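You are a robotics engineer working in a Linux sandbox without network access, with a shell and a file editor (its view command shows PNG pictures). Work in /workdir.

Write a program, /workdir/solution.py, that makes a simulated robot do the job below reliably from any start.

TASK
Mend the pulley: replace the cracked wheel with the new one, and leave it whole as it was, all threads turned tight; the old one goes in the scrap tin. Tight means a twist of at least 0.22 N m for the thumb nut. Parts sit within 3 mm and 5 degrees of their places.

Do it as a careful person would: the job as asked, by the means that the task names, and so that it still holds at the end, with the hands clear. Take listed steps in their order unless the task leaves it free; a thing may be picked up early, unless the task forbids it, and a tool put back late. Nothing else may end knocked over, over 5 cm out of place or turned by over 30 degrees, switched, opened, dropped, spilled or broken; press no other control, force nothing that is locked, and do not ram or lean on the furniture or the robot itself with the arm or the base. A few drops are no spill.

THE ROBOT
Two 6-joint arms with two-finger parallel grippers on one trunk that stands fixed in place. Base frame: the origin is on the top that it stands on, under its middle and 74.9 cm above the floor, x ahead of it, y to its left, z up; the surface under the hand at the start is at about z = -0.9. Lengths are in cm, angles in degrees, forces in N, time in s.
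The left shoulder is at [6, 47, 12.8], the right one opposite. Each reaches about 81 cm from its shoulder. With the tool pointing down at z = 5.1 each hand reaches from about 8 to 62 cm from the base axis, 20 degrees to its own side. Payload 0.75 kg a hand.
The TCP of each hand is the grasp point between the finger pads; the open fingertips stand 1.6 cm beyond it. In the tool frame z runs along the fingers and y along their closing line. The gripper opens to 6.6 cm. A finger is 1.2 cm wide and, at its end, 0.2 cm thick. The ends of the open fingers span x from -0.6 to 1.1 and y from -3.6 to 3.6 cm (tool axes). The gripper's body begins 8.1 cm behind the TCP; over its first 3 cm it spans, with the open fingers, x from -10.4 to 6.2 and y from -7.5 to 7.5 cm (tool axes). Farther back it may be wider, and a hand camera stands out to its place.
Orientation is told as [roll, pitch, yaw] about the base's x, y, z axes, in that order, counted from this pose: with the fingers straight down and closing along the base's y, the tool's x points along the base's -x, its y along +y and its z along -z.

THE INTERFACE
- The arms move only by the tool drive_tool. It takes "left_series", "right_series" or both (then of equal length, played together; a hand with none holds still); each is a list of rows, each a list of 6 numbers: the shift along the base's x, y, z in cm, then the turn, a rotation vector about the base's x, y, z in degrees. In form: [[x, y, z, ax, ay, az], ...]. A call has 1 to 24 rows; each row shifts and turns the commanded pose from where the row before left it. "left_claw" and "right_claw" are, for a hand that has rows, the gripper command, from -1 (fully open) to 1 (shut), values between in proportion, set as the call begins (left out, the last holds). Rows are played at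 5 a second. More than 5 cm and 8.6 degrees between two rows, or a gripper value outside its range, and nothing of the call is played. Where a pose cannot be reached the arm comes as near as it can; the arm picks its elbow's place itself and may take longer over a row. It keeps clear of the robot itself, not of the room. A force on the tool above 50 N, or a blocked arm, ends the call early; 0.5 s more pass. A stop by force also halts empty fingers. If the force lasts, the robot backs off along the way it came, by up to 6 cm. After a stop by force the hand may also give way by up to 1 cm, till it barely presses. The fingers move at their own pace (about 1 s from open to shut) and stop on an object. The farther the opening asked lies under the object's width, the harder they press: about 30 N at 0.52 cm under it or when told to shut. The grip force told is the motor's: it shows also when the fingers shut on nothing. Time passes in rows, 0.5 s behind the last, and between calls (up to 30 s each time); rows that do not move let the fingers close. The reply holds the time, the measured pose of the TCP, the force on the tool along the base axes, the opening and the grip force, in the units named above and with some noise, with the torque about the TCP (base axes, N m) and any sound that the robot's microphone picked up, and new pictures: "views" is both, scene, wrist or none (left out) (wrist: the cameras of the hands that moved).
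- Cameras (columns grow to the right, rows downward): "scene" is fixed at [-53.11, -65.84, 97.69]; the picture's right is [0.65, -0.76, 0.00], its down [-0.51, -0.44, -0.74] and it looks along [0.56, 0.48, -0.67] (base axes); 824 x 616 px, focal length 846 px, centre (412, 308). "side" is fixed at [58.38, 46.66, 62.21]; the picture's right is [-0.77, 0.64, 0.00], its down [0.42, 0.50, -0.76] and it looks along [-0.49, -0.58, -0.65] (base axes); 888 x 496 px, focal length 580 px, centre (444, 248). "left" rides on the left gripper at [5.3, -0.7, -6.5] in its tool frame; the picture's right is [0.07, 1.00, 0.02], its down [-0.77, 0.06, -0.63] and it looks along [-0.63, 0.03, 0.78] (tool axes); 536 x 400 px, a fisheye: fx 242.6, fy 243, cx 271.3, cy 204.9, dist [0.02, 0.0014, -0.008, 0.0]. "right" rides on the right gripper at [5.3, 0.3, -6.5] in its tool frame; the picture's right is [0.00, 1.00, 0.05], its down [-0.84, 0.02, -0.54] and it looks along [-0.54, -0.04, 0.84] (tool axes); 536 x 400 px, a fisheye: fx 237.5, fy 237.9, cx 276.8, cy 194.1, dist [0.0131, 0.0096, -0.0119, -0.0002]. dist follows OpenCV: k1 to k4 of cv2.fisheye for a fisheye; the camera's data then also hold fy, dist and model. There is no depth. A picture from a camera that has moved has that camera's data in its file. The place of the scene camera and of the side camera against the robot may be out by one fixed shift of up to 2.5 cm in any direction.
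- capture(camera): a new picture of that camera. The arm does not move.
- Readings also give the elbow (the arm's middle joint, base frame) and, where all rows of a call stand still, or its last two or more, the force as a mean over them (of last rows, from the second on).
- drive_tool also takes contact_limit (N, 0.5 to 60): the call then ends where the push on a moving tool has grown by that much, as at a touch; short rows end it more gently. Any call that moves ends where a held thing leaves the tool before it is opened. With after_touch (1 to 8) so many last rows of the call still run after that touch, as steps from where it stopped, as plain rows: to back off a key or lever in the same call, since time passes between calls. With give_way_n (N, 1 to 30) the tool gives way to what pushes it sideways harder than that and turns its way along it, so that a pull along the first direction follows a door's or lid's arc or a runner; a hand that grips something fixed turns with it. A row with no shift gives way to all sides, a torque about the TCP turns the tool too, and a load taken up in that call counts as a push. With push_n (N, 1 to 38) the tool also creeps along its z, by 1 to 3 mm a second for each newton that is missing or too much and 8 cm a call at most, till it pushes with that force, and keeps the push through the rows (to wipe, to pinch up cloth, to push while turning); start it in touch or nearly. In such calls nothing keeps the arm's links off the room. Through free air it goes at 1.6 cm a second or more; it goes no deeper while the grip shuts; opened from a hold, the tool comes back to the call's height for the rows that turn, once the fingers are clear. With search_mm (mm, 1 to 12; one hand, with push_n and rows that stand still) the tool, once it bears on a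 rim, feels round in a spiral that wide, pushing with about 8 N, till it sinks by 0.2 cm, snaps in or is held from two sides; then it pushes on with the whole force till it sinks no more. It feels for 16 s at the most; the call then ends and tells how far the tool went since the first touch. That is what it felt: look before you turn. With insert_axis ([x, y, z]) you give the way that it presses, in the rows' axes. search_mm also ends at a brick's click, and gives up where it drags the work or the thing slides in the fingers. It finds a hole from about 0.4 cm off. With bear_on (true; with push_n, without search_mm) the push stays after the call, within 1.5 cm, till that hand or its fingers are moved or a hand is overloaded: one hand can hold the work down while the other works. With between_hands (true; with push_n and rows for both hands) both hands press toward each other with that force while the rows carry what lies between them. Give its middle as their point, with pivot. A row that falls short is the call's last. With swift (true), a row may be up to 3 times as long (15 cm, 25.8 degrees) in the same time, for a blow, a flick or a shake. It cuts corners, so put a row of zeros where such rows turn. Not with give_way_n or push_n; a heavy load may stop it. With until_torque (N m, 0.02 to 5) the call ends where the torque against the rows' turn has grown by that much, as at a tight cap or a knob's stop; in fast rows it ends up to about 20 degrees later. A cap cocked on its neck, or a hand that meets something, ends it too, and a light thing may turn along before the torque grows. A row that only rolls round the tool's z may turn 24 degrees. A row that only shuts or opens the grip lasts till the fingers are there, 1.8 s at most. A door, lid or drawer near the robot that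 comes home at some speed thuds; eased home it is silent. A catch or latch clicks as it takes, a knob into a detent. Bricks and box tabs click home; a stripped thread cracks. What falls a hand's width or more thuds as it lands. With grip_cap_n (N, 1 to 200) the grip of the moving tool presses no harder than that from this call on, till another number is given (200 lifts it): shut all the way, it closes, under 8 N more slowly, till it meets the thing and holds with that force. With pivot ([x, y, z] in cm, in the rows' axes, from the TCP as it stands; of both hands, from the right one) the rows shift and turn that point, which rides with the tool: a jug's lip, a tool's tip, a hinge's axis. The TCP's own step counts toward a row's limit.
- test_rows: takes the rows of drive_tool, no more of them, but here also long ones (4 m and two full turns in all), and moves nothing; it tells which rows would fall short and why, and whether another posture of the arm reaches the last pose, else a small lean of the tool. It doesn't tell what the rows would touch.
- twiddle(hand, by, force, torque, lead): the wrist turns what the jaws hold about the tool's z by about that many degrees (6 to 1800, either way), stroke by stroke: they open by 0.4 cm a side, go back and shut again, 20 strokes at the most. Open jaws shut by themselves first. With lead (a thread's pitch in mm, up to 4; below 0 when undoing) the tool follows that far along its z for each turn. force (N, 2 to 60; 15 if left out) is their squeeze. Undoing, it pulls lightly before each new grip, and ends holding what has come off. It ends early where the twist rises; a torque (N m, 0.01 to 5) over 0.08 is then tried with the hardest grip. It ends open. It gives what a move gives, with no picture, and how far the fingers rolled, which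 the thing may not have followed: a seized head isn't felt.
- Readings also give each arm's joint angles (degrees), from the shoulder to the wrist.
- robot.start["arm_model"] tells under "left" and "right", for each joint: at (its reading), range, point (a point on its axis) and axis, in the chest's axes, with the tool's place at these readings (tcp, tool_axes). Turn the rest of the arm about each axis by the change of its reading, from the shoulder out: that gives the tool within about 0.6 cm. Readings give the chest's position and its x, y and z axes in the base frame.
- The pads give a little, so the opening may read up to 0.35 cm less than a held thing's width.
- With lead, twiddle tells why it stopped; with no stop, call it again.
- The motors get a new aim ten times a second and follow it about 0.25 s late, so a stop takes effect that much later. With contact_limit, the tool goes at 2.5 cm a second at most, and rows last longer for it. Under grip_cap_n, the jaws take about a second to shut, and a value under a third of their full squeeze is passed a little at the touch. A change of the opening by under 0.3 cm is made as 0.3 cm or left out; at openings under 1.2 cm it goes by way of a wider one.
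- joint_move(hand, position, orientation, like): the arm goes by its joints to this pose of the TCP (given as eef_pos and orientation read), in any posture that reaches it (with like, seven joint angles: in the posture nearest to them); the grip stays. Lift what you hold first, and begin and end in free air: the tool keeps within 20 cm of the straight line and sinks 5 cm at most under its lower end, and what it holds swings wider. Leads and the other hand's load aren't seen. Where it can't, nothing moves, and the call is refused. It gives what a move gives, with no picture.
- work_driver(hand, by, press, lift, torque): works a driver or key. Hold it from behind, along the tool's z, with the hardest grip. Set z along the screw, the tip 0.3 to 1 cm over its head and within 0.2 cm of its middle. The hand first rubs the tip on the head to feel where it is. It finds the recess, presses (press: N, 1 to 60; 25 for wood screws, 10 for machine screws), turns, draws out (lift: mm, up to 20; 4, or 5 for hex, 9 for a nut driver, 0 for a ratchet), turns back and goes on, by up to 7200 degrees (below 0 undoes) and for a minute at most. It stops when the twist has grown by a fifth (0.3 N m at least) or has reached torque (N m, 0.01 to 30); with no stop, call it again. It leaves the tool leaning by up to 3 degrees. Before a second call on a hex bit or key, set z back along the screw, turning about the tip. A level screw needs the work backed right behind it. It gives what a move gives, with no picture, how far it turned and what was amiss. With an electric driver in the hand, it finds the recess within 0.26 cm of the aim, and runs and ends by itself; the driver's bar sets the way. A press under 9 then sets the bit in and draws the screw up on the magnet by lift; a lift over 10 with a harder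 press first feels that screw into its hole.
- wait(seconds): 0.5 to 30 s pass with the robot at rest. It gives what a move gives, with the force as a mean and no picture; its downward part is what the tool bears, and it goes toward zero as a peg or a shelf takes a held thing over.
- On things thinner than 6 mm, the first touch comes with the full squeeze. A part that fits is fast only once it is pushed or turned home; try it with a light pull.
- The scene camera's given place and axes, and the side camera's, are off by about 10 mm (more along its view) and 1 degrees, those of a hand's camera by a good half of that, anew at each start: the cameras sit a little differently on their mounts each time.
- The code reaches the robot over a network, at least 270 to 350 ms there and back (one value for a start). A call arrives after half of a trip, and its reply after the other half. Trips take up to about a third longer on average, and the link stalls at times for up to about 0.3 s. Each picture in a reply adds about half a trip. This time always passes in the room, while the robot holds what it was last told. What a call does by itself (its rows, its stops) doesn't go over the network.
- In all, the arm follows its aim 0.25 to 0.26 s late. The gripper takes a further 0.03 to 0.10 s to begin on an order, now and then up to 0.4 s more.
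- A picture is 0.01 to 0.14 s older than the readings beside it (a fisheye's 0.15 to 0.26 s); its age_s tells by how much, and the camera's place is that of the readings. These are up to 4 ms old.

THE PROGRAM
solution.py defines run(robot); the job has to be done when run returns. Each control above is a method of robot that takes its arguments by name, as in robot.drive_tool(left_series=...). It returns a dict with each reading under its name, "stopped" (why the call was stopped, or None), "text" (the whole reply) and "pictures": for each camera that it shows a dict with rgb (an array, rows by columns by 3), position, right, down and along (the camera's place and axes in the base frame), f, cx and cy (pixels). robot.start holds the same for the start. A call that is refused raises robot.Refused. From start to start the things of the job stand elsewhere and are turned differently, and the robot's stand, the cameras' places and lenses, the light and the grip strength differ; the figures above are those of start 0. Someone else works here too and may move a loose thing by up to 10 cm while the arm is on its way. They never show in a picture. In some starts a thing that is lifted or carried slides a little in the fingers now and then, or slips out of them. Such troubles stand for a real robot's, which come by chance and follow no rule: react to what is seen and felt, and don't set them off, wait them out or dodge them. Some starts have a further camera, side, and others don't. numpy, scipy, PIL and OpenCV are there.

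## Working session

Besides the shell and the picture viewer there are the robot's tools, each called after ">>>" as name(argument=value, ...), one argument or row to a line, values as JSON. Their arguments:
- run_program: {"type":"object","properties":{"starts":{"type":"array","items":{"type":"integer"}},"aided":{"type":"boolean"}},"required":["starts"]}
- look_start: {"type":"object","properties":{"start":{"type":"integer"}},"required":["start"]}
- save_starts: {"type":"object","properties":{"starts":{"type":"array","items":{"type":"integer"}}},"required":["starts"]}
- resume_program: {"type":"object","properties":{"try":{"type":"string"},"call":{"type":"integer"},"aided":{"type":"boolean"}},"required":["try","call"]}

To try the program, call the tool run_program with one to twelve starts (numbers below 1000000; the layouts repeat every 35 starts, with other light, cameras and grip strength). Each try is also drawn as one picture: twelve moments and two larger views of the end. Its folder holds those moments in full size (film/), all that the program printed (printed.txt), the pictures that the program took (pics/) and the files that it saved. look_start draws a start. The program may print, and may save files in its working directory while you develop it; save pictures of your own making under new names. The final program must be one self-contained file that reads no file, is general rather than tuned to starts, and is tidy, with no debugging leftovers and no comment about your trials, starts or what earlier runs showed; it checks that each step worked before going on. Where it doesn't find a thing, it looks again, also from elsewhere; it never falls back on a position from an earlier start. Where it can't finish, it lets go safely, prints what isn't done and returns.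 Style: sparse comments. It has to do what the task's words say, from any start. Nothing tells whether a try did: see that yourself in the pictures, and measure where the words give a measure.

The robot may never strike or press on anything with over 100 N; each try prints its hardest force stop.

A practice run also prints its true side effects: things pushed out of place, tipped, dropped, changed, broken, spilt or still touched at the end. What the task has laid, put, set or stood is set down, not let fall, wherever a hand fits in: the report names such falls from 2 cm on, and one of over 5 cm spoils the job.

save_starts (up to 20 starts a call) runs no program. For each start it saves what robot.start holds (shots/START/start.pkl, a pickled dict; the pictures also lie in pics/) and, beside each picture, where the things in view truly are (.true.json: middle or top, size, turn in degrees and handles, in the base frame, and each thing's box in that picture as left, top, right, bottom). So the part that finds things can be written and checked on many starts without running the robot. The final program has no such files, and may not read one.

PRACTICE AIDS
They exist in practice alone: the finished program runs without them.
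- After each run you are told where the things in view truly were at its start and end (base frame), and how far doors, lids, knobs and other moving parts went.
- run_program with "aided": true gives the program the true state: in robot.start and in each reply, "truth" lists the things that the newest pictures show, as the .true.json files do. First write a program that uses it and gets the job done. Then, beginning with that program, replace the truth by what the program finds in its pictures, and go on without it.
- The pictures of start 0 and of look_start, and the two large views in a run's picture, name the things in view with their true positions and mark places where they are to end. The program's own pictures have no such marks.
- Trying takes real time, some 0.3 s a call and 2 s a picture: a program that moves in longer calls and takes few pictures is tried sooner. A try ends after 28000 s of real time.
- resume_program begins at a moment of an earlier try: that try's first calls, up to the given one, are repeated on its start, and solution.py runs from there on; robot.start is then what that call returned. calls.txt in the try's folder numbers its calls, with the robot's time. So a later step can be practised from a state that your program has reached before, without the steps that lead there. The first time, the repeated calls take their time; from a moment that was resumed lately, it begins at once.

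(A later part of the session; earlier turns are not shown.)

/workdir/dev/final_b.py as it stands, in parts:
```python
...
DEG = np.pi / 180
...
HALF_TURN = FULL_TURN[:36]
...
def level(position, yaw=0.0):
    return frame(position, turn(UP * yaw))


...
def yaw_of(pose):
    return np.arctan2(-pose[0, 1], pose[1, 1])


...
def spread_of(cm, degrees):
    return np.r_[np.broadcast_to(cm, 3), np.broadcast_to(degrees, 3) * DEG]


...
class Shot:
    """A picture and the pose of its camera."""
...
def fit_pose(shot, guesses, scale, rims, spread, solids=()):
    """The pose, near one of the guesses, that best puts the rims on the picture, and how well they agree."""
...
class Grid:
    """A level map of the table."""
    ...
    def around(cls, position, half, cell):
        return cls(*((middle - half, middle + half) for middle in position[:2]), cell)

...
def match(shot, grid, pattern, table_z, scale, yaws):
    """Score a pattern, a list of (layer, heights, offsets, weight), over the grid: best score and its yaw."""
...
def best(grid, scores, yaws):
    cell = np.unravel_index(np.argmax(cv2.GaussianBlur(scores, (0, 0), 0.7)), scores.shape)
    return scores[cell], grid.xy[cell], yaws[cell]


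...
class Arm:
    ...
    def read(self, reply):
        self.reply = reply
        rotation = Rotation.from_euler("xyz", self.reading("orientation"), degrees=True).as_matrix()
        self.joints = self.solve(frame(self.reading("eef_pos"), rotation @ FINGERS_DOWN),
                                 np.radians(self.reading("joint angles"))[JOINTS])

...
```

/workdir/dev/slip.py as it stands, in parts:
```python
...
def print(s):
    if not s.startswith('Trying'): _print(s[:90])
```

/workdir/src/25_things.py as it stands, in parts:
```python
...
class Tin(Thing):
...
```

>>> run_program(
  starts=[304,305,306,307,308,309,310,311,312,313,314,315],
)

```text
start 304: the program ran to its end; ended at 1315 s after 763 calls; force stops 0; side effects: none; picture: runs/032_start304/film.png
truly, at the start (base frame, cm): wheel middle [32.9, 26.4, -0.2], turned -118.0 degrees; wheel middle [15.6, 1.8, 4.0], turned 84.0 degrees; pulley strap middle [15.1, -2.9, 5.6], turned 84.0 degrees; thumb nut middle [14.6, -7.6, 6.9], turned 84.0 degrees; thumb nut middle [15.6, 1.8, 6.9], turned 84.0 degrees; cracked wheel middle [14.6, -7.6, 4.0], turned 84.0 degrees; scrap tin top [8.4, 31.3, -0.6], turned -173.0 degrees; scrap tin middle [8.4, 31.3, 0.4], turned -173.0 degrees
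truly, at the end (base frame, cm): wheel middle [14.6, -7.6, 4.0], turned -14.0 degrees; wheel middle [15.6, 1.8, 4.0], turned 84.0 degrees; pulley strap middle [15.1, -2.8, 5.5], turned 84.0 degrees; thumb nut middle [14.6, -7.6, 6.9], turned 173.0 degrees; thumb nut middle [15.6, 1.8, 6.9], turned 170.0 degrees; cracked wheel middle [8.0, 31.7, 0.2], turned -21.0 degrees; scrap tin top [8.4, 31.3, -0.6], turned -173.0 degrees; scrap tin middle [8.4, 31.3, 0.4], turned -173.0 degrees
Trying again: stopped in row 7 (right hand): the held thing left the tool; the commanded pose is now the measured one
Trying again: stopped in row 7 (right hand): the held thing left the tool; the commanded pose is now the measured one
Trying again: stopped in row 7 (right hand): the held thing left the tool; the commanded pose is now the measured one
The pulley is mended; its nuts took 0.44 and 0.55 N m.

start 305: the program ran to its end; ended at 1081 s after 631 calls; force stops 0; side effects: none; picture: runs/032_start305/film.png
truly, at the start (base frame, cm): wheel middle [14.6, 15.4, 4.7], turned -85.0 degrees; wheel middle [2.1, 14.1, 0.5], turned -106.0 degrees; pulley strap middle [15.0, 10.7, 6.3], turned -85.0 degrees; thumb nut middle [14.6, 15.4, 7.7], turned -85.0 degrees; thumb nut middle [15.5, 6.0, 7.7], turned -85.0 degrees; cracked wheel middle [15.5, 6.0, 4.7], turned -85.0 degrees; scrap tin top [4.2, -17.6, 0.1], turned -115.0 degrees
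truly, at the end (base frame, cm): wheel middle [14.6, 15.4, 4.7], turned -85.0 degrees; wheel middle [15.4, 5.9, 4.7], turned -41.0 degrees; pulley strap middle [15.0, 10.6, 6.3], turned -85.0 degrees; thumb nut middle [14.6, 15.4, 7.7], turned 33.0 degrees; thumb nut middle [15.5, 6.0, 7.7], turned 25.0 degrees; cracked wheel middle [4.5, -18.0, 0.9], turned -56.0 degrees; scrap tin top [4.2, -17.6, 0.1], turned -115.0 degrees; scrap tin middle [4.2, -17.6, 1.1], turned -115.0 degrees; leaflet middle [42.2, -0.4, 13.7], turned -77.0 degrees
The pulley is mended; its nuts took 0.47 and 0.46 N m.

start 306: the program ran to its end; ended at 1162 s after 669 calls; force stops 0; side effects: none; picture: runs/032_start306/film.png
truly, at the start (base frame, cm): wheel middle [0.5, 10.9, 0.6], turned 23.0 degrees; wheel middle [17.4, 1.1, 4.3], turned -86.0 degrees; pulley strap middle [17.1, 5.2, 5.6], turned -86.0 degrees; thumb nut middle [16.8, 9.4, 6.9], turned -86.0 degrees; thumb nut middle [17.4, 1.1, 6.9], turned -86.0 degrees; cracked wheel middle [16.8, 9.4, 4.3], turned -86.0 degrees; scrap tin top [5.7, -28.8, 0.3], turned 170.0 degrees; leaflet middle [41.1, 9.3, 13.3], turned -73.0 degrees; scrap tin middle [5.7, -28.8, 1.2], turned 170.0 degrees
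truly, at the end (base frame, cm): wheel middle [16.7, 9.4, 4.3], turned -173.0 degrees; wheel middle [17.4, 1.1, 4.3], turned -86.0 degrees; pulley strap middle [17.0, 5.1, 5.6], turned -86.0 degrees; thumb nut middle [16.8, 9.4, 6.9], turned -157.0 degrees; thumb nut middle [17.4, 1.1, 6.9], turned 175.0 degrees; cracked wheel middle [5.9, -28.8, 1.0], turned 119.0 degrees; scrap tin top [5.7, -28.8, 0.3], turned 170.0 degrees; scrap tin middle [5.7, -28.8, 1.2], turned 170.0 degrees; leaflet middle [41.1, 9.3, 13.3], turned -73.0 degrees
Trying again: stopped in row 8 (left hand): the held thing left the tool; the commanded pose is now the measured one
The pulley is mended; its nuts took 0.47 and 0.64 N m.

start 307: the program ran to its end; ended at 1250 s after 702 calls; force stops 0; side effects: none; picture: runs/032_start307/film.png
truly, at the start (base frame, cm): wheel middle [5.1, -10.7, 0.6], turned -108.0 degrees; wheel middle [14.7, -5.4, 4.8], turned -87.0 degrees; pulley strap middle [14.5, -0.6, 6.3], turned -87.0 degrees; thumb nut middle [14.2, 4.1, 7.7], turned -87.0 degrees; thumb nut middle [14.7, -5.4, 7.7], turned -87.0 degrees; cracked wheel middle [14.2, 4.1, 4.8], turned -87.0 degrees; scrap tin top [17.1, -21.1, 0.1], turned -84.0 degrees; leaflet middle [41.2, -6.8, 14.0], turned -83.0 degrees; scrap tin middle [17.1, -21.1, 1.1], turned -84.0 degrees
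truly, at the end (base frame, cm): wheel middle [14.2, 4.1, 4.8], turned -175.0 degrees; wheel middle [14.7, -5.4, 4.8], turned -87.0 degrees; pulley strap middle [14.4, -0.6, 6.3], turned -87.0 degrees; thumb nut middle [14.2, 4.1, 7.7], turned -150.0 degrees; thumb nut middle [14.7, -5.4, 7.7], turned -97.0 degrees; cracked wheel middle [16.9, -20.3, 0.9], turned -144.0 degrees; scrap tin top [17.1, -21.1, 0.1], turned -84.0 degrees; scrap tin middle [17.1, -21.1, 1.1], turned -84.0 degrees; leaflet middle [41.2, -6.8, 14.0], turned -83.0 degrees
Trying again: the thumb nut did not go over the stud
The pulley is mended; its nuts took 0.53 and 0.61 N m.

start 308: the program ran to its end; ended at 1025 s after 581 calls; force stops 0; side effects: none; picture: runs/032_start308/film.png
truly, at the start (base frame, cm): wheel middle [14.3, -8.7, 4.2], turned 96.0 degrees; wheel middle [17.7, 16.3, 0.6], turned -28.0 degrees; pulley strap middle [13.9, -4.6, 5.6], turned 96.0 degrees; thumb nut middle [14.3, -8.7, 6.8], turned 96.0 degrees; thumb nut middle [13.4, -0.6, 6.8], turned 96.0 degrees; cracked wheel middle [13.4, -0.6, 4.2], turned 96.0 degrees; scrap tin top [0.8, 22.7, 0.3], turned 149.0 degrees; scrap tin middle [0.8, 22.7, 1.2], turned 149.0 degrees
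truly, at the end (base frame, cm): wheel middle [14.3, -8.7, 4.2], turned 96.0 degrees; wheel middle [13.4, -0.7, 4.2], turned -41.0 degrees; pulley strap middle [13.9, -4.6, 5.6], turned 96.0 degrees; thumb nut middle [14.3, -8.7, 6.8], turned -117.0 degrees; thumb nut middle [13.4, -0.6, 6.8], turned -83.0 degrees; cracked wheel middle [0.9, 22.4, 1.0], turned 89.0 degrees; scrap tin top [0.8, 22.7, 0.3], turned 149.0 degrees; scrap tin middle [0.8, 22.7, 1.2], turned 149.0 degrees
The pulley is mended; its nuts took 0.51 and 0.43 N m.

start 309: the program ran to its end; ended at 1241 s after 722 calls; force stops 0; side effects: none; picture: runs/032_start309/film.png
truly, at the start (base frame, cm): wheel middle [3.5, -9.1, -0.2], turned -1.0 degrees; wheel middle [17.1, 5.9, 4.0], turned -93.0 degrees; pulley strap middle [17.3, 10.5, 5.5], turned -93.0 degrees; thumb nut middle [17.5, 15.2, 6.9], turned -93.0 degrees; thumb nut middle [17.1, 5.9, 6.9], turned -93.0 degrees; cracked wheel middle [17.5, 15.2, 4.0], turned -93.0 degrees; scrap tin top [21.4, -23.3, -0.6], turned -96.0 degrees; leaflet middle [44.2, 3.5, 11.5], turned -96.0 degrees; scrap tin middle [21.4, -23.3, 0.4], turned -96.0 degrees
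truly, at the end (base frame, cm): wheel middle [17.5, 15.3, 4.0], turned 18.0 degrees; wheel middle [17.1, 5.9, 4.0], turned -93.0 degrees; pulley strap middle [17.3, 10.6, 5.5], turned -92.0 degrees; thumb nut middle [17.5, 15.2, 6.9], turned -96.0 degrees; thumb nut middle [17.1, 5.9, 6.9], turned -28.0 degrees; cracked wheel middle [21.8, -24.2, 0.2], turned 42.0 degrees; scrap tin top [21.7, -26.2, -0.6], turned -79.0 degrees; scrap tin middle [21.7, -26.2, 0.4], turned -79.0 degrees; leaflet middle [44.2, 3.5, 11.5], turned -96.0 degrees
Trying again: stopped in row 11 (left hand): the held thing left the tool; the commanded pose is now the measured one
Trying again: stopped in row 12 (right hand): the held thing left the tool; the commanded pose is now the measured one
The pulley is mended; its nuts took 0.45 and 0.46 N m.

start 310: the program ran to its end; ended at 1132 s after 664 calls; force stops 0; side effects: none; picture: runs/032_start310/film.png
truly, at the start (base frame, cm): wheel middle [15.5, -15.4, 0.6], turned -51.0 degrees; wheel middle [15.8, 3.3, 4.5], turned -95.0 degrees; pulley strap middle [16.2, 7.7, 6.0], turned -95.0 degrees; thumb nut middle [16.6, 12.1, 7.3], turned -95.0 degrees; thumb nut middle [15.8, 3.3, 7.3], turned -95.0 degrees; cracked wheel middle [16.6, 12.1, 4.5], turned -95.0 degrees; scrap tin top [27.1, -22.5, 0.3], turned -102.0 degrees; leaflet middle [38.5, 10.5, 12.2], turned -82.0 degrees; scrap tin middle [27.1, -22.5, 1.2], turned -102.0 degrees
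truly, at the end (base frame, cm): wheel middle [16.5, 12.0, 4.5], turned 173.0 degrees; wheel middle [15.8, 3.3, 4.5], turned -95.0 degrees; pulley strap middle [16.1, 7.7, 6.0], turned -95.0 degrees; thumb nut middle [16.6, 12.1, 7.3], turned -130.0 degrees; thumb nut middle [15.8, 3.3, 7.3], turned -151.0 degrees; cracked wheel middle [26.8, -22.3, 1.0], turned 19.0 degrees; scrap tin top [27.1, -22.5, 0.3], turned -102.0 degrees; scrap tin middle [27.1, -22.5, 1.2], turned -102.0 degrees; leaflet middle [38.5, 10.5, 12.2], turned -82.0 degrees
The pulley is mended; its nuts took 0.48 and 0.45 N m.

start 311: the program ran to its end; ended at 1259 s after 725 calls; force stops 0; side effects: none; picture: runs/032_start311/film.png
truly, at the start (base frame, cm): wheel middle [6.1, -8.4, 0.4], turned -8.0 degrees; wheel middle [16.9, -2.1, 4.5], turned -93.0 degrees; pulley strap middle [17.2, 2.5, 6.1], turned -93.0 degrees; thumb nut middle [17.4, 7.2, 7.4], turned -93.0 degrees; thumb nut middle [16.9, -2.1, 7.4], turned -93.0 degrees; cracked wheel middle [17.4, 7.2, 4.5], turned -93.0 degrees; scrap tin top [1.9, -21.4, 0.0], turned -165.0 degrees; leaflet middle [38.8, 3.3, 12.3], turned -75.0 degrees; scrap tin middle [1.9, -21.4, 1.0], turned -165.0 degrees
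truly, at the end (base frame, cm): wheel middle [17.4, 7.2, 4.5], turned -103.0 degrees; wheel middle [16.9, -2.1, 4.5], turned -93.0 degrees; pulley strap middle [17.2, 2.6, 6.1], turned -93.0 degrees; thumb nut middle [17.4, 7.2, 7.4], turned 144.0 degrees; thumb nut middle [16.9, -2.1, 7.4], turned -178.0 degrees; cracked wheel middle [1.7, -21.5, 0.8], turned 55.0 degrees; scrap tin top [1.9, -21.4, 0.0], turned -165.0 degrees; scrap tin middle [1.9, -21.4, 1.0], turned -165.0 degrees; leaflet middle [38.8, 3.3, 12.3], turned -75.0 degrees
Trying again: the new wheel sits askew in the fingers
The pulley is mended; its nuts took 0.45 and 0.47 N m.

start 312: the program ran to its end; ended at 990 s after 581 calls; force stops 0; side effects: none; picture: runs/032_start312/film.png
truly, at the start (base frame, cm): wheel middle [15.5, 14.2, 5.0], turned -89.0 degrees; wheel middle [12.4, -9.4, 0.8], turned 153.0 degrees; pulley strap middle [15.6, 9.5, 6.6], turned -89.0 degrees; thumb nut middle [15.5, 14.2, 8.0], turned -89.0 degrees; thumb nut middle [15.7, 4.7, 8.0], turned -89.0 degrees; cracked wheel middle [15.7, 4.7, 5.0], turned -89.0 degrees; scrap tin top [26.1, -11.4, 0.4], turned -93.0 degrees; scrap tin middle [26.1, -11.4, 1.4], turned -93.0 degrees; leaflet middle [45.2, 8.1, 12.9], turned -88.0 degrees
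truly, at the end (base frame, cm): wheel middle [15.5, 14.2, 5.0], turned -89.0 degrees; wheel middle [15.7, 4.7, 5.0], turned 154.0 degrees; pulley strap middle [15.5, 9.4, 6.6], turned -89.0 degrees; thumb nut middle [15.5, 14.2, 8.0], turned -140.0 degrees; thumb nut middle [15.7, 4.7, 8.0], turned 4.0 degrees; cracked wheel middle [26.4, -11.5, 1.2], turned -153.0 degrees; scrap tin top [26.2, -11.3, 0.4], turned -93.0 degrees; scrap tin middle [26.2, -11.3, 1.4], turned -93.0 degrees; leaflet middle [45.2, 8.1, 12.9], turned -88.0 degrees
The pulley is mended; its nuts took 0.46 and 0.46 N m.

start 313: the program ran to its end; ended at 1201 s after 697 calls; force stops 0; side effects: none; picture: runs/032_start313/film.png
truly, at the start (base frame, cm): wheel middle [30.6, 7.0, 0.3], turned -133.0 degrees; wheel middle [17.0, -2.4, 4.0], turned 94.0 degrees; pulley strap middle [17.3, -6.6, 5.4], turned 94.0 degrees; thumb nut middle [17.6, -10.8, 6.7], turned 94.0 degrees; thumb nut middle [17.0, -2.4, 6.7], turned 94.0 degrees; cracked wheel middle [17.6, -10.8, 4.0], turned 94.0 degrees; scrap tin top [16.7, 27.8, -0.1], turned 134.0 degrees; scrap tin middle [16.7, 27.8, 0.9], turned 134.0 degrees
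truly, at the end (base frame, cm): wheel middle [17.7, -10.8, 4.0], turned 1.0 degrees; wheel middle [17.0, -2.4, 4.0], turned 94.0 degrees; pulley strap middle [17.4, -6.6, 5.4], turned 94.0 degrees; thumb nut middle [17.6, -10.8, 6.7], turned -119.0 degrees; thumb nut middle [17.0, -2.4, 6.7], turned -95.0 degrees; cracked wheel middle [16.6, 27.6, 0.7], turned -107.0 degrees; scrap tin top [16.7, 27.7, -0.1], turned 134.0 degrees; scrap tin middle [16.7, 27.7, 0.9], turned 134.0 degrees; leaflet middle [-17.0, -15.7, 13.1], turned 91.0 degrees
The pulley is mended; its nuts took 0.49 and 0.46 N m.

start 314: the program ran to its end; ended at 1172 s after 697 calls; force stops 0; side effects: none; picture: runs/032_start314/film.png
truly, at the start (base frame, cm): wheel middle [0.7, -20.1, -0.1], turned 163.0 degrees; wheel middle [15.0, 6.3, 4.1], turned -84.0 degrees; pulley strap middle [14.5, 11.0, 5.6], turned -84.0 degrees; thumb nut middle [14.0, 15.6, 7.0], turned -84.0 degrees; thumb nut middle [15.0, 6.3, 7.0], turned -84.0 degrees; cracked wheel middle [14.0, 15.6, 4.1], turned -84.0 degrees; scrap tin top [12.2, -9.5, -0.5], turned 10.0 degrees; leaflet middle [42.8, 10.0, 12.0], turned -103.0 degrees
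truly, at the end (base frame, cm): wheel middle [14.0, 15.6, 4.1], turned 68.0 degrees; wheel middle [15.0, 6.3, 4.1], turned -84.0 degrees; pulley strap middle [14.4, 10.9, 5.6], turned -84.0 degrees; thumb nut middle [14.0, 15.6, 7.0], turned -164.0 degrees; thumb nut middle [15.0, 6.3, 7.0], turned -133.0 degrees; cracked wheel middle [12.3, -9.3, 0.3], turned 79.0 degrees; scrap tin top [12.2, -9.5, -0.5], turned 10.0 degrees; scrap tin middle [12.2, -9.5, 0.4], turned 10.0 degrees; leaflet middle [42.8, 10.0, 12.0], turned -103.0 degrees
The pulley is mended; its nuts took 0.53 and 0.46 N m.

start 315: the program ran to its end; ended at 1082 s after 619 calls; force stops 0; side effects: none; picture: runs/032_start315/film.png
truly, at the start (base frame, cm): wheel middle [18.5, 4.8, 3.9], turned -97.0 degrees; wheel middle [2.1, -14.7, -0.2], turned -59.0 degrees; pulley strap middle [18.0, 0.2, 5.4], turned -97.0 degrees; thumb nut middle [18.5, 4.8, 6.8], turned -97.0 degrees; thumb nut middle [17.4, -4.3, 6.8], turned -97.0 degrees; cracked wheel middle [17.4, -4.3, 3.9], turned -97.0 degrees; scrap tin top [14.3, -25.1, -0.6], turned -7.0 degrees; leaflet middle [45.5, 0.9, 12.6], turned -109.0 degrees; scrap tin middle [14.3, -25.1, 0.4], turned -7.0 degrees
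truly, at the end (base frame, cm): wheel middle [18.5, 4.8, 3.9], turned -97.0 degrees; wheel middle [17.4, -4.3, 3.9], turned 4.0 degrees; pulley strap middle [17.9, 0.2, 5.4], turned -97.0 degrees; thumb nut middle [18.5, 4.8, 6.8], turned 104.0 degrees; thumb nut middle [17.4, -4.3, 6.8], turned 128.0 degrees; cracked wheel middle [14.6, -24.7, 0.2], turned -127.0 degrees; scrap tin top [14.3, -25.1, -0.6], turned -7.0 degrees; scrap tin middle [14.3, -25.1, 0.4], turned -7.0 degrees
The pulley is mended; its nuts took 0.43 and 0.53 N m.
```

View /workdir/runs/032_start309/film.png

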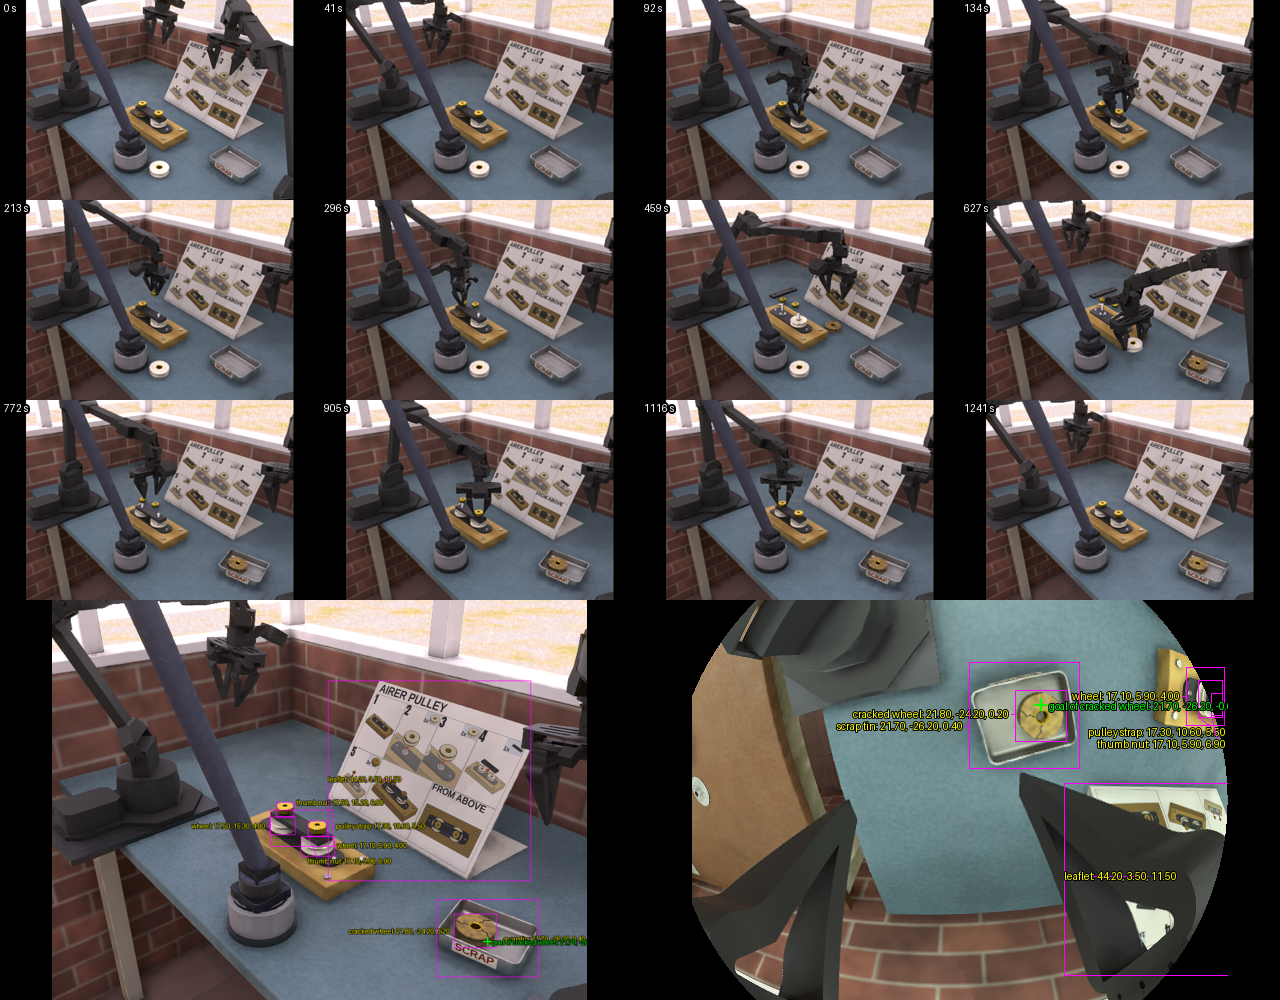

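```bash
cd /workdir && ls runs/032_start309/pics | grep png | tr '\n' ' '; echo; ls runs/032_start304/pics | grep png | tr '\n' ' '; cat dev/mont.py
```

```text
000_left.png 000_right.png 000_scene.png 000_side.png 004_left.png 007_left.png 014_right.png 016_right.png 021_right.png 025_left.png 028_left.png 031_left.png 035_left.png 087_left.png 094_left.png 098_left.png 111_left.png 113_left.png 129_left.png 131_left.png 151_left.png 197_left.png 199_left.png 219_left.png 222_left.png 236_left.png 238_left.png 258_left.png 261_left.png 277_left.png 279_left.png 303_right.png 305_right.png 321_right.png 323_right.png 325_right.png 341_right.png 343_right.png 347_right.png 349_right.png 365_right.png 373_left.png 377_right.png 379_right.png 395_right.png 397_right.png 417_left.png 419_left.png 437_left.png 439_left.png 441_left.png 468_left.png 471_left.png 473_left.png 487_left.png 489_left.png 491_left.png 512_left.png 515_left.png 517_left.png 531_left.png 533_left.png 535_left.png 554_left.png 614_left.png 617_left.png 619_left.png 633_left.png 635_left.png 638_left.png 655_left.png 704_left.png 707_left.png 732_left.png 750_left.png 767_left.png 
000_left.png 000_right.png 000_scene.png 000_side.png 005_left.png 007_left.png 014_right.png 017_right.png 021_left.png 025_right.png 028_right.png 031_right.png 035_right.png 093_right.png 096_right.png 118_left.png 170_left.png 172_left.png 192_right.png 195_right.png 214_right.png 218_right.png 232_right.png 234_right.png 254_right.png 257_right.png 273_right.png 275_right.png 298_left.png 300_left.png 317_left.png 319_left.png 321_left.png 337_left.png 339_left.png 342_left.png 344_left.png 360_left.png 362_left.png 384_right.png 386_right.png 402_right.png 404_right.png 406_right.png 426_right.png 446_right.png 472_right.png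 476_right.png 478_right.png 496_right.png 498_right.png 518_right.png 520_right.png 534_right.png 536_right.png 538_right.png 558_right.png 561_right.png 564_right.png 579_right.png 581_right.png 583_right.png 601_right.png 648_right.png 652_left.png 654_left.png 668_left.png 670_left.png 672_left.png 690_left.png 742_left.png 746_right.png 768_left.png 789_right.png 808_left.png import sys,cv2,numpy as np
def mont(files,out,cols,scale=1.0,labels=None):
    ims=[]
    for i,f in enumerate(files):
        im=cv2.imread(f) if isinstance(f,str) else f.copy()
        im=cv2.resize(im,None,fx=scale,fy=scale,interpolation=cv2.INTER_AREA if scale<1 else cv2.INTER_CUBIC)
        if labels: cv2.putText(im,str(labels[i]),(5,20),0,0.6,(0,0,255),2)
        ims.append(im)
    h=max(i.shape[0] for i in ims);w=max(i.shape[1] for i in ims)
    rows=(len(ims)+cols-1)//cols
    M=np.zeros((rows*h,cols*w,3),np.uint8)
    for k,im in enumerate(ims): M[k//cols*h:k//cols*h+im.shape[0],k%cols*w:k%cols*w+im.shape[1]]=im
    cv2.imwrite(out,M)
if __name__=='__main__':
    mont(sys.argv[4:],sys.argv[1],int(sys.argv[2]),float(sys.argv[3]),[ '/'.join(f.replace('pics/','').split('/')[-2:]) for f in sys.argv[4:]])
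```

```bash
cd /workdir/runs/032_start309/pics && python /workdir/dev/mont.py /tmp/w.png 3 0.9 321_right.png 323_right.png 325_right.png 341_right.png 343_right.png 347_right.png; sed -n '318,345p' ../calls.txt | tr '\n' ';'
```

```text
318 556.0 s drive_tool;319 559.7 s drive_tool;320 560.9 s drive_tool;321 565.2 s drive_tool;322 566.6 s drive_tool;323 567.7 s drive_tool;324 572.3 s drive_tool;325 573.4 s drive_tool;326 578.4 s drive_tool;327 579.6 s drive_tool;328 585.6 s drive_tool;329 587.2 s drive_tool;330 590.7 s drive_tool;331 591.9 s drive_tool;332 594.2 s drive_tool;333 595.5 s drive_tool;334 596.6 s drive_tool;335 597.9 s drive_tool;336 599.1 s drive_tool;337 600.3 s drive_tool;338 601.4 s drive_tool;339 602.4 s drive_tool;340 603.4 s drive_tool;341 604.5 s drive_tool;342 605.5 s drive_tool;343 606.5 s drive_tool;344 607.5 s drive_tool;345 608.6 s drive_tool;
```

View /tmp/w.png

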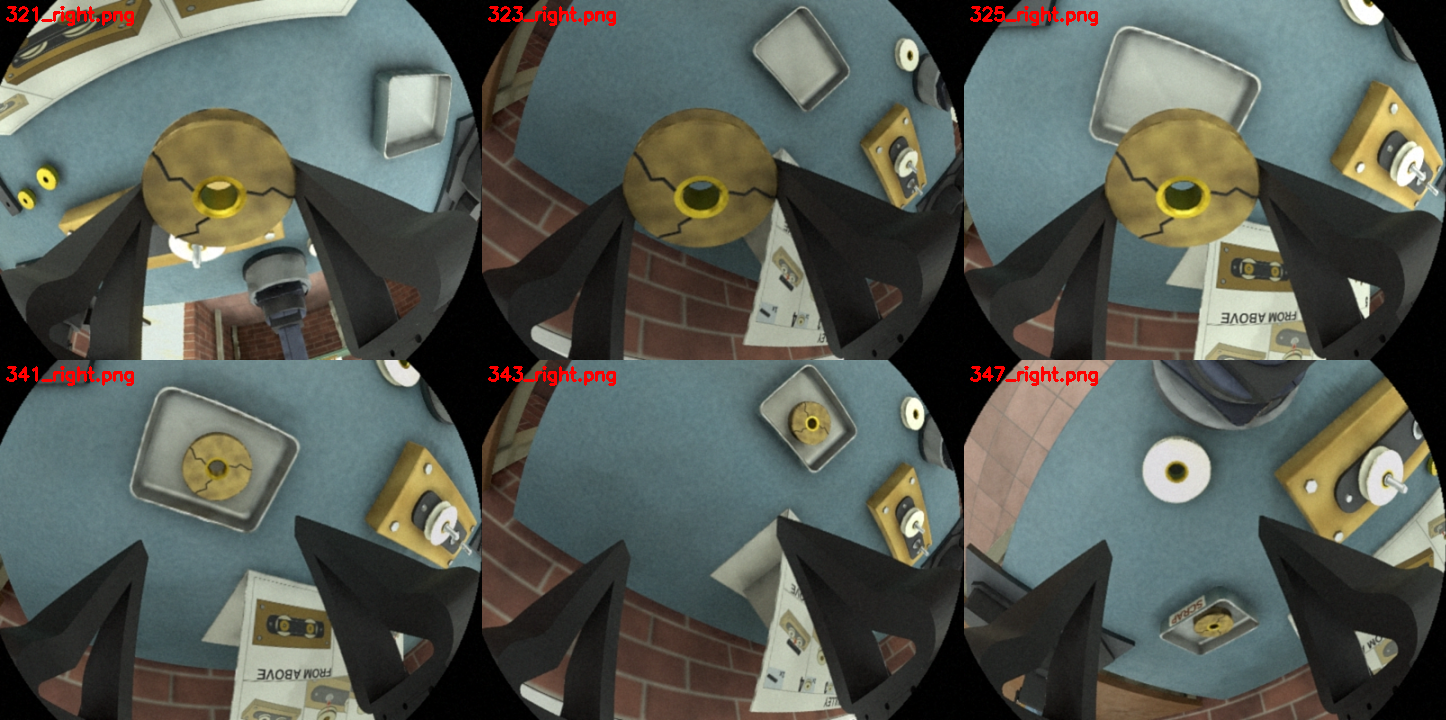

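```bash
cd /workdir/runs/032_start309/pics && python /workdir/dev/mont.py /tmp/w.png 3 0.9 347_right.png 349_right.png 365_right.png 373_left.png 377_right.png 395_right.png; ls ../film; python - <<'EOF'
exec(open('/workdir/dev/lib.py').read())
for n in ['014_right','016_right','021_right','321_right','323_right','325_right','341_right','343_right','347_right','349_right','365_right','373_left','377_right','395_right']:
    p=json.load(open(n+'.json'));p['rgb']=cv2.imread(n+'.png')[...,::-1]
    s=Shot(p);g=Grid.around(np.array([21.5,-24]),16,.3)
    sc,xy,yaw=best(g,*match(s,g,Tin.pattern,-1,1,HALF_TURN))
    pose,a=fit_pose(s,[level([*xy,-1],yaw)],1,Tin.rims,spread_of((1,1,.01),(.01,.01,5)))
    print(n,p.get('time'),np.array(p['position']),round(sc,2),round(a,2),pose[:2,3],round(yaw_of(pose)/DEG-180))
EOF
```

```text
00_0s.png
01_41s.png
02_92s.png
03_134s.png
04_213s.png
05_296s.png
06_459s.png
07_627s.png
08_772s.png
09_905s.png
10_1116s.png
11_1241s.png
014_right None [ 14.69 -21.89  31.68] 0.97 0.62 [ 23.86 -24.83] -91
016_right None [  1.77 -23.02  31.46] 0.73 0.5 [ 24.68 -22.9 ] -92
021_right None [16.05 -0.83 22.72] 0.12 0.0 [ 29.2 -15.7] -20
321_right None [33.04 -1.22 19.68] 0.67 0.54 [ 23.89 -24.19] -92
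323_right None [ 30.14 -35.33  29.98] 0.8 0.72 [ 22.68 -26.08] -92
325_right None [ 17.68 -24.64  18.94] 0.51 0.49 [ 23.09 -24.18] -90
341_right None [ 17.69 -25.01  19.19] 0.95 0.5 [ 23.2  -24.02] -90
343_right None [ 30.82 -35.26  29.17] 0.82 0.77 [ 22.72 -26.83] -92
347_right None [-0.5  -5.49 18.82] 0.68 0.5 [ 27.93 -22.68] -91
349_right None [-1.19 -5.85 10.34] 0.61 0.59 [ 31.11 -25.19] -87
365_right None [-0.31 -6.05 19.16] 0.69 0.51 [ 27.8  -22.57] -92
373_left None [18.43  0.99 20.17] 0.49 0.48 [ 20.67 -32.2 ] -79
377_right None [ 14.43 -18.33  18.98] 0.61 0.48 [ 24.38 -26.51] -73
395_right None [ 14.56 -18.04  18.99] 0.53 0.39 [ 25.06 -27.34] -78
```

View /tmp/w.png

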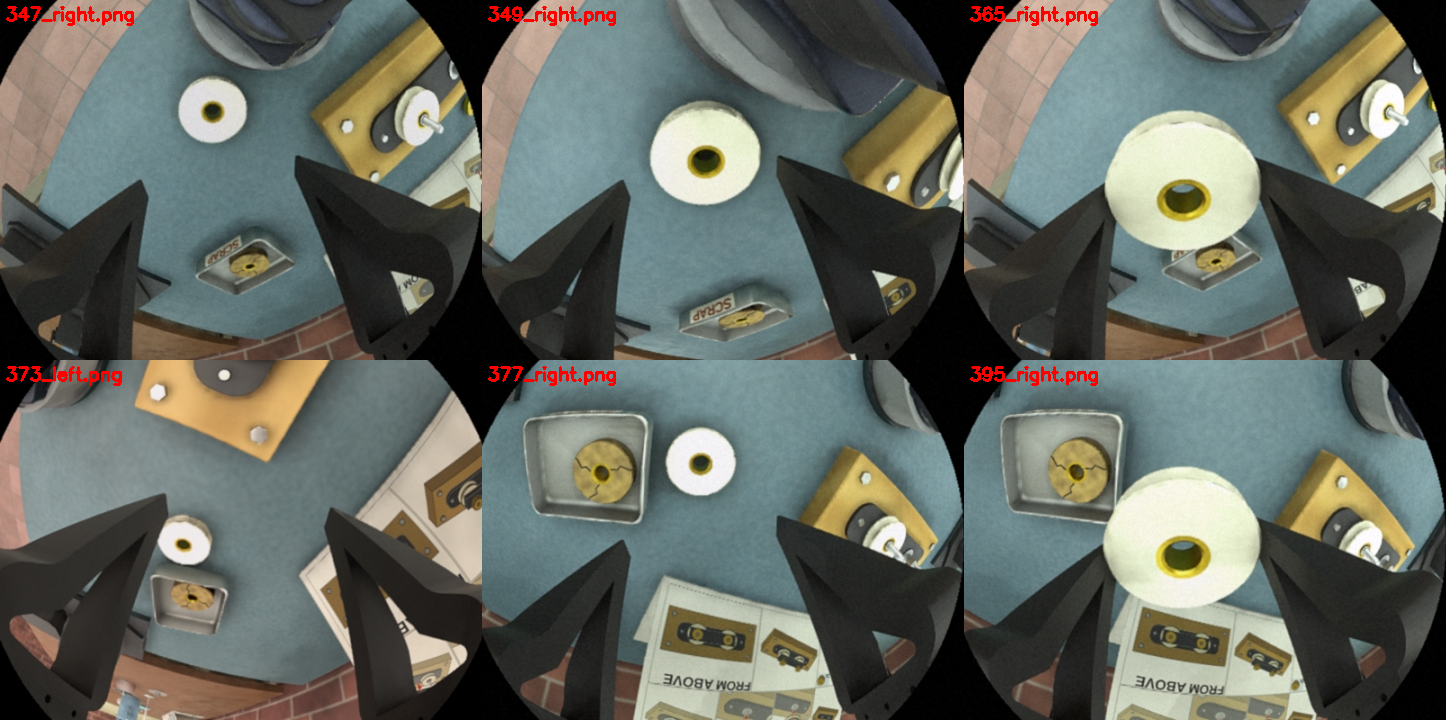

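```bash
cd /workdir/runs/032_start304/pics && python /workdir/dev/mont.py /tmp/w.png 6 0.5 $(ls *.png | sed -n '13,66p'); ls | wc -l; tail -1 ../calls.txt
```

```text
150
763 1314.7 s drive_tool
```

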